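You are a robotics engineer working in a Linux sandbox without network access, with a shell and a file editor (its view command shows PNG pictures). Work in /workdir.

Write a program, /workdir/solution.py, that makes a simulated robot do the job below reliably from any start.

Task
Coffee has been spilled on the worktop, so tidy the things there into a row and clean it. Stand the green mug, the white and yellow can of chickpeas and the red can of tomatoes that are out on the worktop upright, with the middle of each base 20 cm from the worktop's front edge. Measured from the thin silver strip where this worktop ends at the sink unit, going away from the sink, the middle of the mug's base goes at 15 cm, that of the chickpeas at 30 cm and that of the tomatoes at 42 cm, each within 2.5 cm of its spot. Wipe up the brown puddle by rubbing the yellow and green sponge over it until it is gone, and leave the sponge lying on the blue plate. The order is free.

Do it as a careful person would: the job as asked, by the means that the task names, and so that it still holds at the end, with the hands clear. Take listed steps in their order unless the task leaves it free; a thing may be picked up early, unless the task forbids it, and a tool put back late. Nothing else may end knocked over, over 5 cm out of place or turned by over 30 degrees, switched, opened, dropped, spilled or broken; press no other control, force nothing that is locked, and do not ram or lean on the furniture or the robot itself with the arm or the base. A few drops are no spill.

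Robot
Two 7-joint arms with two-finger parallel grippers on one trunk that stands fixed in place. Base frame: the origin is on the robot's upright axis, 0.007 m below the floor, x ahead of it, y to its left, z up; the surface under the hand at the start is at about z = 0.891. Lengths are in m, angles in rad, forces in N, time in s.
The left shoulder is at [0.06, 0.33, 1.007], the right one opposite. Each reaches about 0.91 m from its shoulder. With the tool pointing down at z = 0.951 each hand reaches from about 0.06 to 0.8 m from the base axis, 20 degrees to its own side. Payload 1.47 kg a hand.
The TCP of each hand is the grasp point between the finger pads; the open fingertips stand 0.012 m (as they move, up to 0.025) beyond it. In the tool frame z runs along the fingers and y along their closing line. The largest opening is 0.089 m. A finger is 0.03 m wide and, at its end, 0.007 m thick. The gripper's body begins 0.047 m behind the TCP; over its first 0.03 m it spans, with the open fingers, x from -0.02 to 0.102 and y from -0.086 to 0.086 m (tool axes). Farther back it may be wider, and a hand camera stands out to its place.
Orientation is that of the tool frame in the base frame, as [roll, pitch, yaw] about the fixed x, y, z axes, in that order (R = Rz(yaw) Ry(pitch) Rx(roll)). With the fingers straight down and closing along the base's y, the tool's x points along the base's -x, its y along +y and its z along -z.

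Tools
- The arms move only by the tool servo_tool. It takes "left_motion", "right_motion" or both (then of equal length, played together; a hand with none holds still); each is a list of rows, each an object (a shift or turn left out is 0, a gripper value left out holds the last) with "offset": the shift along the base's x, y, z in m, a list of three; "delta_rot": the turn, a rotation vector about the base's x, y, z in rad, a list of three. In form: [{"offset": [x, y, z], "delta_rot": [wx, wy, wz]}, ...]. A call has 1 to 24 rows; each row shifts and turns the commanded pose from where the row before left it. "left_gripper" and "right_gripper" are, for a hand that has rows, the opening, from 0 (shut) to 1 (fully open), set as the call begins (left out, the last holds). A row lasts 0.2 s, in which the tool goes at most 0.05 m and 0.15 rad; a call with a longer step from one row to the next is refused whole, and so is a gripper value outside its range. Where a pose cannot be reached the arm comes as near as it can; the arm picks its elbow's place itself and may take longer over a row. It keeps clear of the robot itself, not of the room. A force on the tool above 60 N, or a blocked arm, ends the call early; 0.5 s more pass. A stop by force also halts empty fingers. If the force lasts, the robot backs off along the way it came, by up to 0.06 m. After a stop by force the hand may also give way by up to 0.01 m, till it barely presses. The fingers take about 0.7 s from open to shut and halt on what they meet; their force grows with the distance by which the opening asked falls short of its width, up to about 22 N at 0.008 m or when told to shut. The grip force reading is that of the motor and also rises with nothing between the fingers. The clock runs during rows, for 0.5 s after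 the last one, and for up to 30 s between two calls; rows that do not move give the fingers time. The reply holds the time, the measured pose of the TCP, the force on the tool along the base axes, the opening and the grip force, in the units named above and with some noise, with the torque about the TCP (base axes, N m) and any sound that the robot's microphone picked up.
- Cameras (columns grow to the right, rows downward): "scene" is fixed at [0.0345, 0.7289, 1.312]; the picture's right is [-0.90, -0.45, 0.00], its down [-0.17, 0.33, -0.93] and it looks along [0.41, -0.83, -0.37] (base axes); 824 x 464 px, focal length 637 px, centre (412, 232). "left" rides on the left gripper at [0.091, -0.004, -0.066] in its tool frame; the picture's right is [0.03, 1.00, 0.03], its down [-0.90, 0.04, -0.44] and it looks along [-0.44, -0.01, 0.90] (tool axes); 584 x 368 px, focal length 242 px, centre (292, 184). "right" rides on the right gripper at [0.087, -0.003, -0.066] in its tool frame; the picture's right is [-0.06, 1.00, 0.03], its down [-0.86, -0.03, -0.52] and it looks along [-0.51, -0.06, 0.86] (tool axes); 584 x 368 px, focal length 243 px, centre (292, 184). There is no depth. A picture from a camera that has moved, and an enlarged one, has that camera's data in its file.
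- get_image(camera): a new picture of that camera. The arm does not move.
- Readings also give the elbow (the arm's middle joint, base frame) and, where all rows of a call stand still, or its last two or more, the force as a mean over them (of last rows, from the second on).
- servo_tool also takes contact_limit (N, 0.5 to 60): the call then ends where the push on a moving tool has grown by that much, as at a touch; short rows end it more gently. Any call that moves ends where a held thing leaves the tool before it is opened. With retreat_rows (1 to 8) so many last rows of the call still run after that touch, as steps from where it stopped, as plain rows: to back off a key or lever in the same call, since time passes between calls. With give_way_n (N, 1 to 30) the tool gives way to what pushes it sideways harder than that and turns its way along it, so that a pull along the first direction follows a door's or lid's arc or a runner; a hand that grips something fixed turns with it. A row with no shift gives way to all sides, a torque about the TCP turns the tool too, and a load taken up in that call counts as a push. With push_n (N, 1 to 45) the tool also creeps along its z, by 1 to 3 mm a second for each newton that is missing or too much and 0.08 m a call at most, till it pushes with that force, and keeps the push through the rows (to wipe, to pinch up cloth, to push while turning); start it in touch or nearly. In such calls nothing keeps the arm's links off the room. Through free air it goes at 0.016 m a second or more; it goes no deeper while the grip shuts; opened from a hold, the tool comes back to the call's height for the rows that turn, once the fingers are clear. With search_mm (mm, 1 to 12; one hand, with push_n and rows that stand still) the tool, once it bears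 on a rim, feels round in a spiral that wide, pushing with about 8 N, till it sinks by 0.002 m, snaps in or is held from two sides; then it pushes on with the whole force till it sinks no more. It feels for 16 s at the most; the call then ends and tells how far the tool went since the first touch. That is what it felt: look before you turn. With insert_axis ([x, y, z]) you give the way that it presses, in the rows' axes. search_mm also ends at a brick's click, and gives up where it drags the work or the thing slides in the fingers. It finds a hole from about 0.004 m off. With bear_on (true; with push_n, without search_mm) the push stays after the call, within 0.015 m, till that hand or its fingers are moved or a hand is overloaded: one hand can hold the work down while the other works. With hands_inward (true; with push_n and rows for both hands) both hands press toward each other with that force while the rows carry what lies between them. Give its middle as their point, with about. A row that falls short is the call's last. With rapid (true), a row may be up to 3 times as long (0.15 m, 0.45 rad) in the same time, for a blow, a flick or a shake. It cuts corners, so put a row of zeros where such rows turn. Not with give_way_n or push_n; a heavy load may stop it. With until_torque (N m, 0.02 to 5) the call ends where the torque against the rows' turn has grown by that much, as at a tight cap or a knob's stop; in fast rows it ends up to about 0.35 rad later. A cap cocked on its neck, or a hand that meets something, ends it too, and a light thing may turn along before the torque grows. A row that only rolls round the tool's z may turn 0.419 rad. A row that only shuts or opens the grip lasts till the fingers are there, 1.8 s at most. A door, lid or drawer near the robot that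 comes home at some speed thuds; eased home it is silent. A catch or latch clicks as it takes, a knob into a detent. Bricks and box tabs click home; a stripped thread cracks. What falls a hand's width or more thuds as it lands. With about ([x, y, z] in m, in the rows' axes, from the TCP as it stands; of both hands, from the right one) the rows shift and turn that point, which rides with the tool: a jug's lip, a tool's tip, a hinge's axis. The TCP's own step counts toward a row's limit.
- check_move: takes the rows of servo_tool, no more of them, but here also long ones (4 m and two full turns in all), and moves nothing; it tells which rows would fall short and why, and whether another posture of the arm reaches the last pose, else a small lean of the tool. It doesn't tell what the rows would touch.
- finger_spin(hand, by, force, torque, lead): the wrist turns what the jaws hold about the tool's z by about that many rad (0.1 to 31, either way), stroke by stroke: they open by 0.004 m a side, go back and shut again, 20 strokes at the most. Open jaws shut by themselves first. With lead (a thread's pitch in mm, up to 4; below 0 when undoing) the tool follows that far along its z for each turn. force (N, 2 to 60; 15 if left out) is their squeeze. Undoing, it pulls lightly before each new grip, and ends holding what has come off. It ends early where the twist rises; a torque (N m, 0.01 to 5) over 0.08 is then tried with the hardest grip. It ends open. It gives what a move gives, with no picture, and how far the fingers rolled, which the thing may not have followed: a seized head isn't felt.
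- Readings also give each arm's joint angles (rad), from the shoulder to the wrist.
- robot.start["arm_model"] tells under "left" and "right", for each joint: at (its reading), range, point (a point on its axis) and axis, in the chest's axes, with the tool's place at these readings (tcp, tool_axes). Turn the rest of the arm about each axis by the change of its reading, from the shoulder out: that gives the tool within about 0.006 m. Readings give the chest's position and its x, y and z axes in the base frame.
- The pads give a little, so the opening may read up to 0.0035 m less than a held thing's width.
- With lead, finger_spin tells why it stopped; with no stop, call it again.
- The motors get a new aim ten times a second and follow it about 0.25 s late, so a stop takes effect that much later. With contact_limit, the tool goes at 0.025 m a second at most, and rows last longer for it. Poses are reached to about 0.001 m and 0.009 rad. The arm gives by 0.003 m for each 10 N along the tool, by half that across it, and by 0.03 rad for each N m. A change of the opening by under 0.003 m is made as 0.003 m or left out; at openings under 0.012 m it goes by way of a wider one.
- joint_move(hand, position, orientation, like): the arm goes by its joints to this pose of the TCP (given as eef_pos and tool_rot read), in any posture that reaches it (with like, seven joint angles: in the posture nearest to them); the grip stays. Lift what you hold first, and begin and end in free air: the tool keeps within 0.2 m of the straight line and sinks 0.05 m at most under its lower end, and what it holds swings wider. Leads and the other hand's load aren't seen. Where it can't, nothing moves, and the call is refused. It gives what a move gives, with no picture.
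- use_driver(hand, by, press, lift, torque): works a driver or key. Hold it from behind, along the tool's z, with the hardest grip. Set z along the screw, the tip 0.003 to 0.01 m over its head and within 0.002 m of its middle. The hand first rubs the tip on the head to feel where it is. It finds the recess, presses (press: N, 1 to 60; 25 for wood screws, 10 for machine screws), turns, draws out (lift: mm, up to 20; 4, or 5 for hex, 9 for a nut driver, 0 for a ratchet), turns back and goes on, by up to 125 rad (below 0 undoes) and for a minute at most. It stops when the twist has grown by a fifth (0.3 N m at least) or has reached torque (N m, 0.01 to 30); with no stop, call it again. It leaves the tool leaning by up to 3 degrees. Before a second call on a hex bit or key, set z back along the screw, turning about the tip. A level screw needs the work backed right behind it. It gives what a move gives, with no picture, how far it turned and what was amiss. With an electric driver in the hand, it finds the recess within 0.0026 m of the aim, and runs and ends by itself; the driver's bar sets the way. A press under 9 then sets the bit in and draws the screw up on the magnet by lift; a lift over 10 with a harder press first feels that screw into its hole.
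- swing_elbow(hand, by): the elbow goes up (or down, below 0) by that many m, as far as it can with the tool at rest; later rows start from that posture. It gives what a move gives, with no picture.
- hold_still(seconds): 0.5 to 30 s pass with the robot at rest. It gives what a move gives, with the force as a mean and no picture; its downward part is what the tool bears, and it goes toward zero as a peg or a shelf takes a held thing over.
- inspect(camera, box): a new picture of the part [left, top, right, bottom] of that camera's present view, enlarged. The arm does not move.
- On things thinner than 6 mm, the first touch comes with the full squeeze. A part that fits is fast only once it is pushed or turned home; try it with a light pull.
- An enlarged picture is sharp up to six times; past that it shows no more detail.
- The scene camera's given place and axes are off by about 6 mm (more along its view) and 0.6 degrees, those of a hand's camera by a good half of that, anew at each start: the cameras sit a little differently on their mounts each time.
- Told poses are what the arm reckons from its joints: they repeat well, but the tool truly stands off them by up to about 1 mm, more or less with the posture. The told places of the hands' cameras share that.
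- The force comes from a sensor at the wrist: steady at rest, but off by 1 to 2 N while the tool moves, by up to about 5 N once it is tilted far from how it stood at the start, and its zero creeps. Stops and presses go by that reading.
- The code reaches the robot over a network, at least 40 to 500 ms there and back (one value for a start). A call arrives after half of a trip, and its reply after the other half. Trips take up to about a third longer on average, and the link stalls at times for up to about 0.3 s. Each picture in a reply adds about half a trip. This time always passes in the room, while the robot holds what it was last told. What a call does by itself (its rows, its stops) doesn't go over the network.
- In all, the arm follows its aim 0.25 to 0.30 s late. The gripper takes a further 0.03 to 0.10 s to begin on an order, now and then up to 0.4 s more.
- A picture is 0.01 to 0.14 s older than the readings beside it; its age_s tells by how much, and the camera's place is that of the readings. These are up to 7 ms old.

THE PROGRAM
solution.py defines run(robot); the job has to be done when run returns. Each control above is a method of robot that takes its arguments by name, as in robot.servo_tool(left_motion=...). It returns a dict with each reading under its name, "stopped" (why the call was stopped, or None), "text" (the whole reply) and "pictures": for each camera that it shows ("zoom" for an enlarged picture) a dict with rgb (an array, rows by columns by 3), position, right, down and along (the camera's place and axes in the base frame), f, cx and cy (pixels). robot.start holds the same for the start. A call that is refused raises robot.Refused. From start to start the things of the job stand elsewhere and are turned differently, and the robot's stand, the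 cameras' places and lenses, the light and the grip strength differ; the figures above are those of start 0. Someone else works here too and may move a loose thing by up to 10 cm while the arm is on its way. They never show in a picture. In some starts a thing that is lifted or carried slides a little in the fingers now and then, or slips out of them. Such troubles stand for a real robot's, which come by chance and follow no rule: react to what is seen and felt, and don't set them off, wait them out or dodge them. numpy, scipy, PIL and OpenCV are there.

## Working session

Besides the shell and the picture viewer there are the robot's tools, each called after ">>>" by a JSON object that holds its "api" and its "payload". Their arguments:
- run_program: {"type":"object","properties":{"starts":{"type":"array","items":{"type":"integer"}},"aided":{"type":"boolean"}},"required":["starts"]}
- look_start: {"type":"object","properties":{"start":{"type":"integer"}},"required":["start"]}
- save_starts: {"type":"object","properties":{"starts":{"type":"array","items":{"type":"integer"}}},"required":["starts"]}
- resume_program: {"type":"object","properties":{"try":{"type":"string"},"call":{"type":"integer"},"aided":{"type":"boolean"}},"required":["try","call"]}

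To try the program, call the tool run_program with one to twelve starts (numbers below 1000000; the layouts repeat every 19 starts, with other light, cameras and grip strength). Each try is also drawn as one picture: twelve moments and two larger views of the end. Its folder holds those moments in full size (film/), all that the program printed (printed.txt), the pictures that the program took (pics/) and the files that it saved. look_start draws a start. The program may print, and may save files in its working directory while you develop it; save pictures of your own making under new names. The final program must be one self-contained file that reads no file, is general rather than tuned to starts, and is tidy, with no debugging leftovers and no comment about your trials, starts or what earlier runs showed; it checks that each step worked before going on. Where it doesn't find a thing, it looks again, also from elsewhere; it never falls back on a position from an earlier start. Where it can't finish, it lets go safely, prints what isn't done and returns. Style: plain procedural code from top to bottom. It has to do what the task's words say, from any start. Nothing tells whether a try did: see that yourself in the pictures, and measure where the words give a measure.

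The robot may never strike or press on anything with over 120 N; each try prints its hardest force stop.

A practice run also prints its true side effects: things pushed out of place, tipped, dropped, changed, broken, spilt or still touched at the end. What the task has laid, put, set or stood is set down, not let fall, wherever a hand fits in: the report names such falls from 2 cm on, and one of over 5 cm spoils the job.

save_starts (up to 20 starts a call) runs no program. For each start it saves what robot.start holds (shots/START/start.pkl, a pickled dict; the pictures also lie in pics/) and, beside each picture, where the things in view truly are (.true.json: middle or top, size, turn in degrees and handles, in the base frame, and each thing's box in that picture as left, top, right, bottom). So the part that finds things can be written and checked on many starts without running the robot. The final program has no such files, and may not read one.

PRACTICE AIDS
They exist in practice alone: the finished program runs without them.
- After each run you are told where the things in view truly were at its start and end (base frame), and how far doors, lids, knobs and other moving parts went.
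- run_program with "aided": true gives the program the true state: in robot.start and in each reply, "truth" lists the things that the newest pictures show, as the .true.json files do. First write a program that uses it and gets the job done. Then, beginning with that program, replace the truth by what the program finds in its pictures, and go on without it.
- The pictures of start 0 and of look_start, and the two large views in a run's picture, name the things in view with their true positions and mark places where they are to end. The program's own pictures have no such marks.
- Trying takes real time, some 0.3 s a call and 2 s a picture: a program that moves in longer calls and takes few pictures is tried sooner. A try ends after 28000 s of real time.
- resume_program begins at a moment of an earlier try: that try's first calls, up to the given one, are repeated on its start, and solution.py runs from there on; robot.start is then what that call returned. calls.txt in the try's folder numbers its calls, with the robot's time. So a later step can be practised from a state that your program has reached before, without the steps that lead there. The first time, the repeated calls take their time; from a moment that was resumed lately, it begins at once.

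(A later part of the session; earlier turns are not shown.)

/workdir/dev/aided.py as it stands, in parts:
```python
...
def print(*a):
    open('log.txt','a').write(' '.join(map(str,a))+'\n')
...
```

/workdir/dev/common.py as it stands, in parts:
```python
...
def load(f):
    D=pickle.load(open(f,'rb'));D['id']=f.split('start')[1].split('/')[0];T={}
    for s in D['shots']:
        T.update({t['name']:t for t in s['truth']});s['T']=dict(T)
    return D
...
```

```bash
cd /workdir && ls runs/006_start18 runs/006_start18/film | head -40; cut -c1-230 runs/006_start18/log.txt
```

```text
runs/006_start18:
calls.txt
film
film.png
log.txt
pics
printed.txt
shots.pkl
solution.py

runs/006_start18/film:
00_0s.png
01_19s.png
02_47s.png
03_71s.png
04_88s.png
05_112s.png
06_135s.png
07_171s.png
08_211s.png
09_253s.png
10_314s.png
11_356s.png
   # find_plate [12] 0.2s [ 0.454 -0.386] 0.78
   # note_things [12] 4.5s True tomatoes [0.422  0.0769] 0.54 chickpeas [0.4069 0.1775] 0.53 mug [0.423  0.3618] 0.37 sponge [ 0.4197 -0.0627] 0.12 plate [ 0.454 -0.386] 0.78 stains None
   # plan_transfer [12] 0.1s mug left gap 0.048 head 1.47 [(array([0.5511, 0.2598]), 1.47)]
   # plan_transfer [12] 0.6s chickpeas left gap 0.020 head 1.23 [(array([0.4781, 0.1837]), 1.23), (array([0.547 , 0.1099]), 1.23)]
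   # plan_transfer [12] 0.5s tomatoes right gap 0.020 head -1.81 [(array([ 0.5436, -0.0101]), -1.81)]
42.5 pick_up/move l [0.424, 0.3619, 1.061] 1.46 F[0.1, 0.0, 0.2] w 0.0889 0.1 
   # look_closely [13] 0.1s mug [0.4236 0.3588] change [ 0.0006 -0.003 ] score 0.31
47.4 pick_up/move l [0.423, 0.3591, 1.0203] 1.47 F[-0.4, 0.3, 0.1] w 0.0889 0.1 
   # look_closely [14] 0.1s mug [0.4227 0.3577] change [-0.0009 -0.001 ] score 0.34
50.5 pick_up/move l [0.4236, 0.3578, 1.0156] 1.46 F[0.1, 0.2, 0.0] w 0.0889 0.1 
54.1 pick_up l [0.4221, 0.3577, 0.9648] 1.47 F[-0.1, 0.2, 0.2] w 0.0889 0.1 
55.5 pick_up/set_grip l [0.4221, 0.3576, 0.9653] 1.47 F[0.1, 0.7, 0.6] w 0.0776 27.5 
57.2 carry/move_vertically l [0.422, 0.3579, 0.9822] 1.47 F[-0.1, 0.3, -3.1] w 0.0776 28.1 
64.7 carry/move l [0.5511, 0.2585, 0.9824] 1.47 F[-0.1, 0.3, -2.9] w 0.0776 28.1 
67.3 let_go/move_vertically l [0.5516, 0.2592, 0.9654] 1.46 F[0.2, 0.2, -2.0] w 0.0776 27.5 stopped in row 9 (left hand): TOUCH
68.7 let_go/set_grip l [0.5516, 0.2593, 0.9656] 1.46 F[0.0, 0.1, 0.0] w 0.0889 0.1 
71.2 let_go/move_vertically l [0.5513, 0.259, 1.0613] 1.46 F[0.2, 0.3, -0.1] w 0.0889 0.1 
73.5 look_around/look_from l [0.502, 0.2667, 1.0997] 1.47 F[0.1, 0.2, 0.0] w 0.0889 0.0 
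   # find_plate [20] 0.2s [ 0.454 -0.386] 0.79
   # note_things [20] 0.7s True mug [0.5532 0.2612] 0.39 tomatoes [0.4216 0.0772] 0.52 chickpeas [0.4061 0.1777] 0.50 sponge [ 0.4205 -0.0629] 0.11 plate [ 0.454 -0.386] 0.79 stains None
   # plan_transfer [20] 0.7s chickpeas left gap 0.016 head 1.23 [(array([0.4377, 0.1849]), 1.23), (array([0.547 , 0.1099]), 1.23)]
   # plan_transfer [20] 0.5s tomatoes right gap 0.020 head -1.81 [(array([ 0.5436, -0.0101]), -1.81)]
95.5 pick_up/move l [0.4058, 0.1772, 1.0604] 1.23 F[-0.1, 0.2, 0.3] w 0.0889 0.1 
   # look_closely [21] 0.1s chickpeas [0.4057 0.1772] change [-0.0004 -0.0005] score 0.57
99.7 pick_up/move l [0.406, 0.1773, 1.0331] 1.23 F[-0.2, 0.1, 0.3] w 0.0889 0.1 
   # look_closely [22] 0.1s chickpeas [0.4066 0.1771] change [ 0.0008 -0.0001] score 0.54
102.9 pick_up/move l [0.4062, 0.1772, 1.0295] 1.23 F[0.0, 0.1, 0.3] w 0.0889 0.1 
106.5 pick_up l [0.4067, 0.1772, 0.9783] 1.22 F[-0.1, 0.2, 0.1] w 0.0889 0.0 
108.1 pick_up/set_grip l [0.4067, 0.1773, 0.9788] 1.22 F[-0.6, 0.0, 1.1] w 0.0796 27.9 
109.8 carry/move_vertically l [0.4059, 0.1772, 0.9959] 1.22 F[0.0, 0.3, -5.2] w 0.0796 28.0 
112.2 carry/move l [0.4381, 0.185, 0.9963] 1.22 F[-0.2, 0.0, -5.1] w 0.0796 28.8 
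119.3 carry/move l [0.5467, 0.1096, 0.9967] 1.22 F[0.0, 0.1, -5.3] w 0.0796 27.9 
121.8 let_go/move_vertically l [0.5469, 0.1102, 0.9792] 1.22 F[-0.1, 0.3, -4.9] w 0.0796 27.7 stopped in row 8 (left hand): TOUCH
123.1 let_go/set_grip l [0.5471, 0.11, 0.9795] 1.22 F[0.0, 0.1, 0.2] w 0.0889 0.0 
125.5 let_go/move_vertically l [0.5462, 0.1099, 1.0603] 1.22 F[0.2, 0.3, -0.2] w 0.0889 0.1 
127.7 look_around/look_from l [0.4986, 0.1317, 1.1] 1.22 F[-0.1, 0.3, 0.0] w 0.0889 0.0 
   # find_plate [28] 0.2s [ 0.454 -0.386] 0.78
   # note_things [28] 0.7s True mug [0.5532 0.261 ] 0.39 chickpeas [0.5478 0.111 ] 0.50 tomatoes [0.4216 0.0774] 0.51 sponge [ 0.4204 -0.0628] 0.10 plate [ 0.454 -0.386] 0.78 stains None
   # plan_transfer [28] 0.5s tomatoes left gap 0.021 head -2.22 [(array([ 0.5215, -0.0074]), -2.22), (array([ 0.5436, -0.0101]), -2.22)]
150.8 pick_up/move l [0.4216, 0.0784, 1.0619] -2.22 F[0.1, 0.1, 0.5] w 0.0889 0.0 
   # look_closely [29] 0.1s tomatoes [0.4228 0.0776] change [0.0012 0.0002] score 0.62
155.0 pick_up/move l [0.422, 0.0771, 1.0312] -2.22 F[0.0, -0.1, 0.2] w 0.0889 0.0 
   # look_closely [30] 0.1s tomatoes [0.4225 0.077 ] change [-0.0002 -0.0006] score 0.61
158.3 pick_up/move l [0.4229, 0.0769, 1.0271] -2.22 F[0.2, 0.1, 0.1] w 0.0889 0.1 
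161.9 pick_up l [0.4224, 0.0771, 0.9757] -2.22 F[-0.1, -0.2, 0.2] w 0.0889 0.1 
163.3 pick_up/set_grip l [0.4222, 0.0772, 0.9761] -2.22 F[-0.1, -0.4, 0.2] w 0.0803 28.6 
165.0 carry/move_vertically l [0.4226, 0.0771, 0.9947] -2.22 F[0.1, 0.1, -5.0] w 0.0803 28.0 
167.2 carry/move l [0.44, 0.0619, 0.9969] -2.22 F[1.1, -0.7, 0.2] w 0.0819 0.4 stopped in row 4 (left hand): TOUCH
168.6 let_go/set_grip l [0.4396, 0.0622, 0.9948] -2.22 F[0.1, -0.3, 0.2] w 0.0889 0.0 
170.7 let_go/move_vertically l [0.4395, 0.0623, 1.0616] -2.22 F[0.1, 0.0, -0.2] w 0.0889 0.1 
172.2 look_around/look_from l [0.4014, 0.0895, 1.1003] -2.22 F[0.0, -0.1, 0.4] w 0.0889 0.2 
   # find_plate [36] 0.2s [ 0.454 -0.386] 0.78
   # note_things [36] 0.7s True mug [0.5533 0.261 ] 0.39 tomatoes [0.4427 0.0663] 0.53 chickpeas [0.5478 0.1109] 0.51 sponge [ 0.4204 -0.063 ] 0.10 plate [ 0.454 -0.386] 0.78 stains None
   # plan_transfer [36] 0.5s tomatoes left gap 0.021 head -2.21 [(array([ 0.532, -0.013]), -2.21), (array([ 0.5436, -0.0101]), -2.21)]
198.4 pick_up/move l [0.4424, 0.0659, 1.0608] -2.21 F[-0.4, -0.1, 0.4] w 0.0889 0.0 
   # look_closely [37] 0.1s tomatoes [0.4442 0.0667] change [0.0015 0.0004] score 0.62
203.4 pick_up/move l [0.4441, 0.065, 1.0313] -2.22 F[-0.1, 0.1, 0.1] w 0.0889 0.1 
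   # look_closely [38] 0.1s tomatoes [0.4436 0.0662] change [-0.0006 -0.0005] score 0.56
207.4 pick_up/move l [0.444, 0.0673, 1.0277] -2.21 F[-0.1, 0.0, 0.2] w 0.0889 0.0 
211.0 pick_up l [0.444, 0.0663, 0.9766] -2.21 F[-0.2, -0.1, 0.3] w 0.0889 0.1 
212.3 pick_up/set_grip l [0.444, 0.0663, 0.977] -2.21 F[-0.1, 0.1, 1.8] w 0.0803 27.7 
214.1 carry/move_vertically l [0.4433, 0.0667, 0.9944] -2.21 F[-0.1, 0.0, -5.1] w 0.0803 28.2 
219.9 carry/move l [0.5325, -0.0129, 0.9938] -2.21 F[0.0, 0.0, -5.3] w 0.0803 28.2 
221.3 carry/move l [0.544, -0.0105, 0.9943] -2.21 F[-0.4, 0.1, -5.3] w 0.0803 27.8 
224.0 let_go/move_vertically l [0.5445, -0.0104, 0.9771] -2.21 F[-0.3, 0.0, -4.3] w 0.0803 28.4 stopped in row 9 (left hand): TOUCH
225.3 let_go/set_grip l [0.5447, -0.0106, 0.9774] -2.21 F[0.0, -0.1, 0.0] w 0.0889 0.0 
227.7 let_go/move_vertically l [0.544, -0.01, 1.0593] -2.21 F[0.1, 0.1, 0.0] w 0.0889 0.2 
229.2 look_around/look_from l [0.4953, 0.0233, 1.1012] -2.21 F[-0.1, 0.1, 0.5] w 0.0889 0.1 
   # find_plate [44] 0.2s [ 0.454 -0.386] 0.78
   # note_things [44] 0.6s True mug [0.5533 0.2609] 0.40 tomatoes [ 0.5442 -0.0107] 0.53 chickpeas [0.5478 0.1109] 0.51 sponge [ 0.4206 -0.0626] 0.09 plate [ 0.454 -0.386] 0.78 stains None
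   # plan_rubbing [44] 0.2s 2.38 [ 0.0042 -0.0013]
254.6 take_sponge/pick_up/move r [0.4207, -0.0631, 1.06] 3.09 F[0.2, -0.5, 0.2] w 0.0889 0.1 
   # look_closely [45] 0.1s sponge [ 0.4178 -0.0628] change [-0.0028 -0.0003] score 0.13
261.3 take_sponge/pick_up/move r [0.419, -0.0628, 0.9705] 3.09 F[-0.2, -0.1, 0.2] w 0.0889 0.1 
   # look_closely [46] 0.1s sponge [ 0.4174 -0.0633] change [-0.0004 -0.0005] score 0.17
264.6 take_sponge/pick_up/move r [0.4172, -0.063, 0.9658] 3.09 F[0.0, -0.1, 0.3] w 0.0889 0.0 
267.3 take_sponge/pick_up r [0.417, -0.0633, 0.9308] 3.09 F[-0.3, -0.1, 0.2] w 0.0889 0.0 
268.8 take_sponge/pick_up/set_grip r [0.4176, -0.0625, 0.9336] 3.09 F[-0.4, -0.1, 4.0] w 0.0456 8.5 
   # plan_rubbing [46] 0.3s 2.38 [ 0.0042 -0.0013]
270.8 rub_puddle/carry_sponge/carry/move_vertically r [0.417, -0.0634, 0.9477] 3.09 F[-0.2, -0.3, 0.2] w 0.0449 7.0 
273.9 rub_puddle/carry_sponge/carry/move r [0.4301, -0.1125, 0.9506] 2.73 F[-0.3, 0.0, 0.3] w 0.0449 6.7 
279.3 rub_puddle/carry_sponge/carry/move r [0.5226, -0.1654, 0.951] 2.37 F[-0.1, -0.3, -0.3] w 0.0449 7.2 
281.8 rub_puddle/move_vertically r [0.5231, -0.165, 0.9361] 2.37 F[0.2, 0.2, 1.1] w 0.0452 7.3 stopped in row 8 (right hand): TOUCH
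287.2 rub_puddle r [0.5254, -0.1656, 0.9316] 2.37 F[2.9, -0.5, 5.3] w 0.0456 8.3 
292.6 rub_puddle r [0.5252, -0.1653, 0.9315] 2.37 F[2.7, -0.3, 4.9] w 0.0456 8.1 
297.9 rub_puddle r [0.5251, -0.1655, 0.9315] 2.37 F[2.8, -0.6, 4.7] w 0.0456 8.3 
303.2 rub_puddle r [0.5255, -0.1658, 0.9314] 2.37 F[2.7, -0.7, 4.7] w 0.0456 8.2 
308.6 rub_puddle r [0.5251, -0.1656, 0.9313] 2.37 F[2.7, -0.5, 5.3] w 0.0456 8.4 
314.0 rub_puddle r [0.5252, -0.1656, 0.9313] 2.37 F[2.6, -0.2, 5.3] w 0.0456 8.0 
316.9 lay_sponge_on_plate/carry_sponge/carry/move_vertically r [0.5228, -0.1655, 0.9675] 2.37 F[0.0, 0.6, 0.0] w 0.0449 7.3 
327.2 lay_sponge_on_plate/carry_sponge/carry/move r [0.4531, -0.3862, 0.9721] 2.37 F[0.1, -0.1, 0.0] w 0.0449 7.4 
   # find_plate [47] 0.0s [ 0.454 -0.386] 0.45
332.9 lay_sponge_on_plate/let_go/move_vertically r [0.4533, -0.3861, 0.9418] 2.37 F[-0.1, -0.2, 2.1] w 0.0452 7.2 stopped in row 13 (right hand): TOUCH
334.5 lay_sponge_on_plate/let_go/set_grip r [0.4531, -0.3861, 0.9414] 2.37 F[-0.3, -0.1, 0.3] w 0.0889 0.1 
337.5 lay_sponge_on_plate/let_go/move_vertically r [0.4528, -0.3855, 1.0602] 2.37 F[0.0, -0.1, -0.1] w 0.0889 0.2 
338.8 look_around/look_from r [0.4136, -0.3799, 1.1009] 2.37 F[-0.2, 0.5, -0.2] w 0.0889 0.1 
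   # find_plate [53] 0.2s [ 0.454 -0.386] 0.79
   # note_things [53] 1.0s True mug [0.5534 0.2611] 0.40 tomatoes [ 0.5442 -0.0106] 0.53 chickpeas [0.5477 0.1107] 0.51 sponge [ 0.4543 -0.3897] 0.14 plate [ 0.454 -0.386] 0.79 stains [0.005125549156218767, 0.005786130204796791, 0
```

```bash
cd /workdir && cat dev/common.py dev/grid.py; ls dev
```

```text
import pickle,glob,sys,time,types,numpy as np,cv2
sys.path.insert(0,'dev')
from grid import grid as sheet
np.set_printoptions(precision=4,suppress=True,linewidth=200)
code=''.join(open(f).read() for f in sorted(glob.glob('src/*.py')))
open('dev/built.py','w').write(code.rstrip()+'\n')
import built as B
RUNS=sorted(glob.glob('runs/00[45]_start*/shots.pkl'),key=lambda f:int(f.split('start')[1].split('/')[0]))
NAMES={'mug':'mug','chickpeas':'can of chickpeas','tomatoes':'can of tomatoes','sponge':'sponge','plate':'side plate'}
def load(f):
    D=pickle.load(open(f,'rb'));D['id']=f.split('start')[1].split('/')[0];T={}
    for s in D['shots']:
        T.update({t['name']:t for t in s['truth']});s['T']=dict(T)
    return D
def view(s): return B.make_view(s['hand'],s['pic'],s['pos'],s['rot'],s['w'],0.89)
def true_xy(T,n):
    t=T[NAMES[n]];c=np.array(t['centre'][:2])
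    if n=='mug':
        d=c-t['handles'][0][:2];c=c+d/np.linalg.norm(d)*(t['size'][0]-t['size'][1])/2
    return c
def calibrated(f):
    D=load(f);C=pickle.load(open('dev/cal.pkl','rb'))[f];D['mount']={}
    for k,h in enumerate(('left','right')):
        m,z=C[h];m=m.copy();m[:3]+=view(D['shots'][k])['told_axes']@[0,0,D['z0']-z];D['mount'][h]=m
    D['view']=lambda i:B.correct(view(D['shots'][i]),D['mount'][D['shots'][i]['hand']])
    return D
import sys,cv2,numpy as np
def grid(ims,cols,name,size=None,labels=None):
    if size: ims=[cv2.resize(i,size,interpolation=cv2.INTER_AREA) for i in ims]
    ims=[np.ascontiguousarray(i) for i in ims]
    if labels:
        for i,l in zip(ims,labels): cv2.putText(i,str(l),(4,16),0,0.5,(0,0,0),3); cv2.putText(i,str(l),(4,16),0,0.5,(0,255,255),1)
    while len(ims)%cols: ims.append(np.zeros_like(ims[0]))
    cv2.imwrite(name,np.vstack([np.hstack(ims[i:i+cols]) for i in range(0,len(ims),cols)]))
if __name__=='__main__':
    w=int(sys.argv[2])
    grid([cv2.imread(f) for f in sys.argv[3:]],int(sys.argv[1]),'dev/g.png',(w,w*368//584),[f.split('/')[-1] for f in sys.argv[3:]])
aided.py
build.sh
built.py
cal.pkl
common.py
g.png
grid.py
m0.png
m1.png
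m2.png
m3.png
m4.png
mont.py
t_2.py
t_3.py
t_cal.py
t_frame.py
t_o.py
t_st.py
tab.py
tail.py
```

View /workdir/runs/006_start18/film.png

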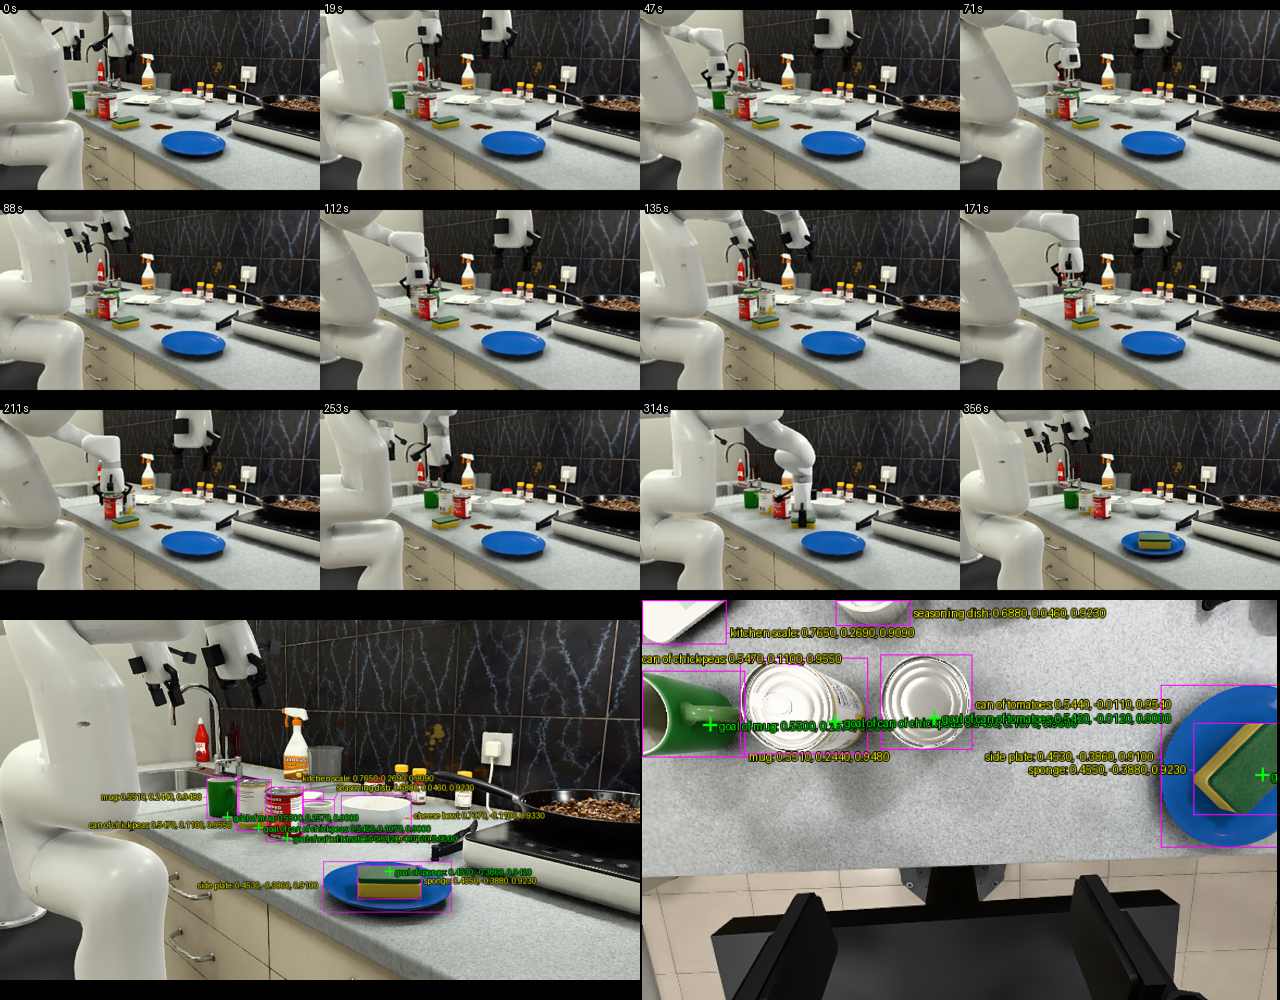

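```bash
cd /workdir && python3 -c "
import pickle
D=pickle.load(open('runs/006_start18/shots.pkl','rb'))
print(D['cal'])
T={}
for s in D['shots']: T.update({t['name']:t for t in s['truth']})
for k,v in T.items(): print(k,{a:b for a,b in v.items() if a not in('box','boxes')})
"; cat runs/006_start18/printed.txt; grep stains runs/006_*/log.txt | grep -v None | sed 's/.*stains//'
```

```text
((np.float64(0.9007358143256681), np.float64(0.9004123616757863)), (1812, 2217))
mug {'name': 'mug', 'centre': [0.551, 0.244, 0.948], 'size': [0.116, 0.078, 0.095], 'yaw': -92.0, 'tilt': 0, 'foot_top_z': [0.9, 0.995], 'handles': [[0.549, 0.191, 0.956]]}
can of chickpeas {'name': 'can of chickpeas', 'centre': [0.547, 0.11, 0.955], 'size': [0.08, 0.08, 0.109], 'yaw': 165.0, 'tilt': 0, 'foot_top_z': [0.9, 1.009]}
can of tomatoes {'name': 'can of tomatoes', 'centre': [0.544, -0.011, 0.954], 'size': [0.081, 0.081, 0.107], 'yaw': -87.0, 'tilt': 0, 'foot_top_z': [0.901, 1.007]}
sponge {'name': 'sponge', 'centre': [0.455, -0.388, 0.923], 'corners': [[0.508, -0.398, 0.924], [0.443, -0.335, 0.936], [0.402, -0.378, 0.91], [0.466, -0.441, 0.936]], 'top_z': 0.938}
side plate {'name': 'side plate', 'centre': [0.453, -0.386, 0.91], 'size': [0.2, 0.197, 0.02], 'yaw': 94.0, 'tilt': 0, 'foot_top_z': [0.9, 0.92]}
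seasoning dish {'name': 'seasoning dish', 'centre': [0.688, 0.046, 0.923], 'size': [0.09, 0.088, 0.046], 'yaw': -71.0, 'tilt': 0, 'foot_top_z': [0.9, 0.946]}
cheese bowl {'name': 'cheese bowl', 'centre': [0.737, -0.11, 0.933], 'size': [0.147, 0.147, 0.065], 'yaw': -74.0, 'tilt': 0, 'foot_top_z': [0.9, 0.966]}
kitchen scale tare button {'name': 'kitchen scale tare button', 'centre': [0.717, 0.179, 0.92], 'handles': [[0.717, 0.179, 0.921]], 'moves': 'slides', 'axis': [0.0, 0.0, -1.0], 'now': -0.0, 'shut_open': [0.0, 0.002]}
worktop end {'name': 'worktop end', 'top': [0.477, 0.16, 0.9], 'size': [0.46, 0.22], 'yaw': -92.0}
minus key {'name': 'minus key', 'centre': [0.678, -0.507, 0.962], 'handles': [[0.678, -0.507, 0.964]], 'moves': 'slides', 'axis': [0.0, 0.0, -1.0], 'now': -0.0, 'shut_open': [0.0, 0.002]}
top drawer {'name': 'top drawer', 'centre': [0.582, 0.106, 0.775], 'handles': [[0.335, 0.114, 0.793]], 'moves': 'slides', 'axis': [-1.0, 0.03, 0.0], 'now': 0.0, 'shut_open': [0.0, 0.475]}
tongs {'name': 'tongs', 'centre': [0.772, -0.312, 0.915], 'size': [0.269, 0.045, 0.03], 'yaw': 6.0, 'tilt': 0, 'foot_top_z': [0.9, 0.93], 'handles': [[0.742, -0.33, 0.915]]}
plus key {'name': 'plus key', 'centre': [0.676, -0.581, 0.962], 'handles': [[0.676, -0.581, 0.964]], 'moves': 'slides', 'axis': [0.0, 0.0, -1.0], 'now': -0.0, 'shut_open': [0.0, 0.002]}
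kitchen scale {'name': 'kitchen scale', 'centre': [0.765, 0.269, 0.909], 'size': [0.17, 0.22, 0.018], 'yaw': -61.0, 'tilt': 0, 'foot_top_z': [0.9, 0.918]}
heat key {'name': 'heat key', 'centre': [0.675, -0.614, 0.962], 'handles': [[0.675, -0.614, 0.964]], 'moves': 'slides', 'axis': [0.0, 0.0, -1.0], 'now': -0.0, 'shut_open': [0.0, 0.002]}
power key {'name': 'power key', 'centre': [0.674, -0.648, 0.962], 'handles': [[0.674, -0.648, 0.964]], 'moves': 'slides', 'axis': [0.0, 0.0, -1.0], 'now': -0.0, 'shut_open': [0.0, 0.002]}
top pan unit pan drawer {'name': 'top pan unit pan drawer', 'centre': [0.564, -0.493, 0.775], 'handles': [[0.318, -0.486, 0.793]], 'moves': 'slides', 'axis': [-1.0, 0.03, 0.0], 'now': 0.0, 'shut_open': [0.0, 0.475]}
second drawer {'name': 'second drawer', 'centre': [0.582, 0.106, 0.632], 'handles': [[0.335, 0.114, 0.65]], 'moves': 'slides', 'axis': [-1.0, 0.03, 0.0], 'now': 0.0, 'shut_open': [0.0, 0.475]}
induction hob {'name': 'induction hob', 'centre': [0.822, -0.559, 0.931], 'size': [0.322, 0.378, 0.062], 'yaw': -92.0, 'tilt': 0, 'foot_top_z': [0.9, 0.962]}
frying pan {'name': 'frying pan', 'centre': [0.859, -0.471, 1.006], 'size': [0.461, 0.293, 0.087], 'yaw': -92.0, 'tilt': 0, 'foot_top_z': [0.962, 1.049], 'handles': [[0.798, -0.323, 1.03]]}
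Looking again: the left hand was stopped on its way.
Done.
 [0.0059874821454286575, 0.00654608802869916, 0.006916573736816645]
 [0.005125549156218767, 0.005786130204796791, 0.005770063493400812]
```

```bash
cd /workdir && cat > dev/score.py <<'EOF'
import pickle,glob,sys,numpy as np
np.set_printoptions(precision=1,suppress=True,linewidth=220,legacy='1.25')
NAMES={'mug':'mug','chickpeas':'can of chickpeas','tomatoes':'can of tomatoes','sponge':'sponge','plate':'side plate'}
def unit(a): return np.array([np.cos(a),np.sin(a)])
def true_xy(T,n):
    t=T[NAMES[n]];c=np.array(t['centre'][:2])
    if n=='mug': c=c-0.019*unit(np.radians(t['yaw'])) if 'yaw' in t else c
    return c
for d in sys.argv[1:]:
    try: D=pickle.load(open(d+'/shots.pkl','rb'))
    except Exception as e: print(d,e); continue
    T={}
    for s in D['shots']: T.update({t['name']:t for t in s['truth']}); s['T']=dict(T)
    print('==',d,'t',D['shots'][-1]['t'],'|',open(d+'/printed.txt').read().strip().replace('\n',' '))
    if not D['notes']: continue
    w=D['notes'][-1][1]
    print('  stains',[[None if x is None else round(x,3) for x in n[2]['stains']] for n in D['notes'] if n[2]['stains']], 'found',''.join('Y' if len(n[1]['things'])==5 else 'n' for n in D['notes']),'cal',D['cal'][1], f"dz {1000*np.ptp(D['cal'][0]):.1f}", f"edge {D['edge'].max():.2f} strip {D['strip'].max():.2f}")
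    if not T: continue
    W=T['worktop end'];s=W['size'][0]/0.46;u=unit(np.radians(W['yaw']));v=np.array([-u[1],u[0]]);O=np.array(W['top'][:2])-s*(0.25*u+0.13*v);R=np.array([u,v])
    print(f"  z {1000*(w['z']-W['top'][2]):.1f} s {s:.3f} corner",1000*R@(w['corner']-O),'end',*[f"{n[:3]} {1000*(R@(true_xy(T,n)-O)-[g,0.2])} t{T[NAMES[n]].get('tilt')}" for n,g in (('mug',.15),('chickpeas',.3),('tomatoes',.42))],'sp',1000*(true_xy(T,'sponge')-true_xy(T,'plate')))
    print('  tops',*[f"{1000*(t-T[NAMES[n]]['foot_top_z'][1]):.1f}" for n,t in w['tops'].items()],'close',*[f"{n[:1]}{1000*np.linalg.norm(xy-true_xy(D['shots'][i]['T'],n)):.1f}" for i,n,xy in D['close']])
EOF
python3 dev/score.py runs/006_*
```

```text
== runs/006_start10 t 256.6 | Done.
  stains [[0.006, 0.007, 0.007]] found YYYYY cal (1651, 2074) dz 0.2 edge 0.51 strip 0.61
  z -0.4 s 1.000 corner [-1.3  0.5] end mug [-4.1  0.2] t0 chi [0.1 2.7] t0 tom [1.2 4.1] t0 sp [2. 0.]
  tops -4.3 -8.7 -7.4 close m0.4 m2.4 c2.0 c3.5 t2.4 t4.4 s2.1 s1.4
== runs/006_start18 t 354.7 | Looking again: the left hand was stopped on its way. Done.
  stains [[0.005, 0.006, 0.006]] found YYYYYY cal (1812, 2217) dz 0.3 edge 0.66 strip 0.53
  z 0.6 s 1.000 corner [-0.9 -0.5] end mug [-5.5  1. ] t0 chi [-2.5  1.7] t0 tom [-1.4  2.9] t0 sp [ 2. -2.]
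  tops -3.6 -3.7 -3.3 close m2.2 m3.4 c1.5 c1.0 t1.0 t0.5 t1.4 t0.6 s1.2 s1.7
== runs/006_start4 t 273.5 | Done.
  stains [[None, 0.008, 0.008]] found YYYYY cal (2127, 1301) dz 0.9 edge 0.53 strip 0.76
  z -0.1 s 1.000 corner [-3.7  2.5] end mug [-6.7  2.5] t0 chi [-4.7  4.2] t0 tom [-0.7  2.1] t0 sp [1. 0.]
  tops -3.6 -6.3 -4.4 close m1.2 m3.1 c2.5 c2.6 t2.5 t3.1 s1.2 s0.6
```

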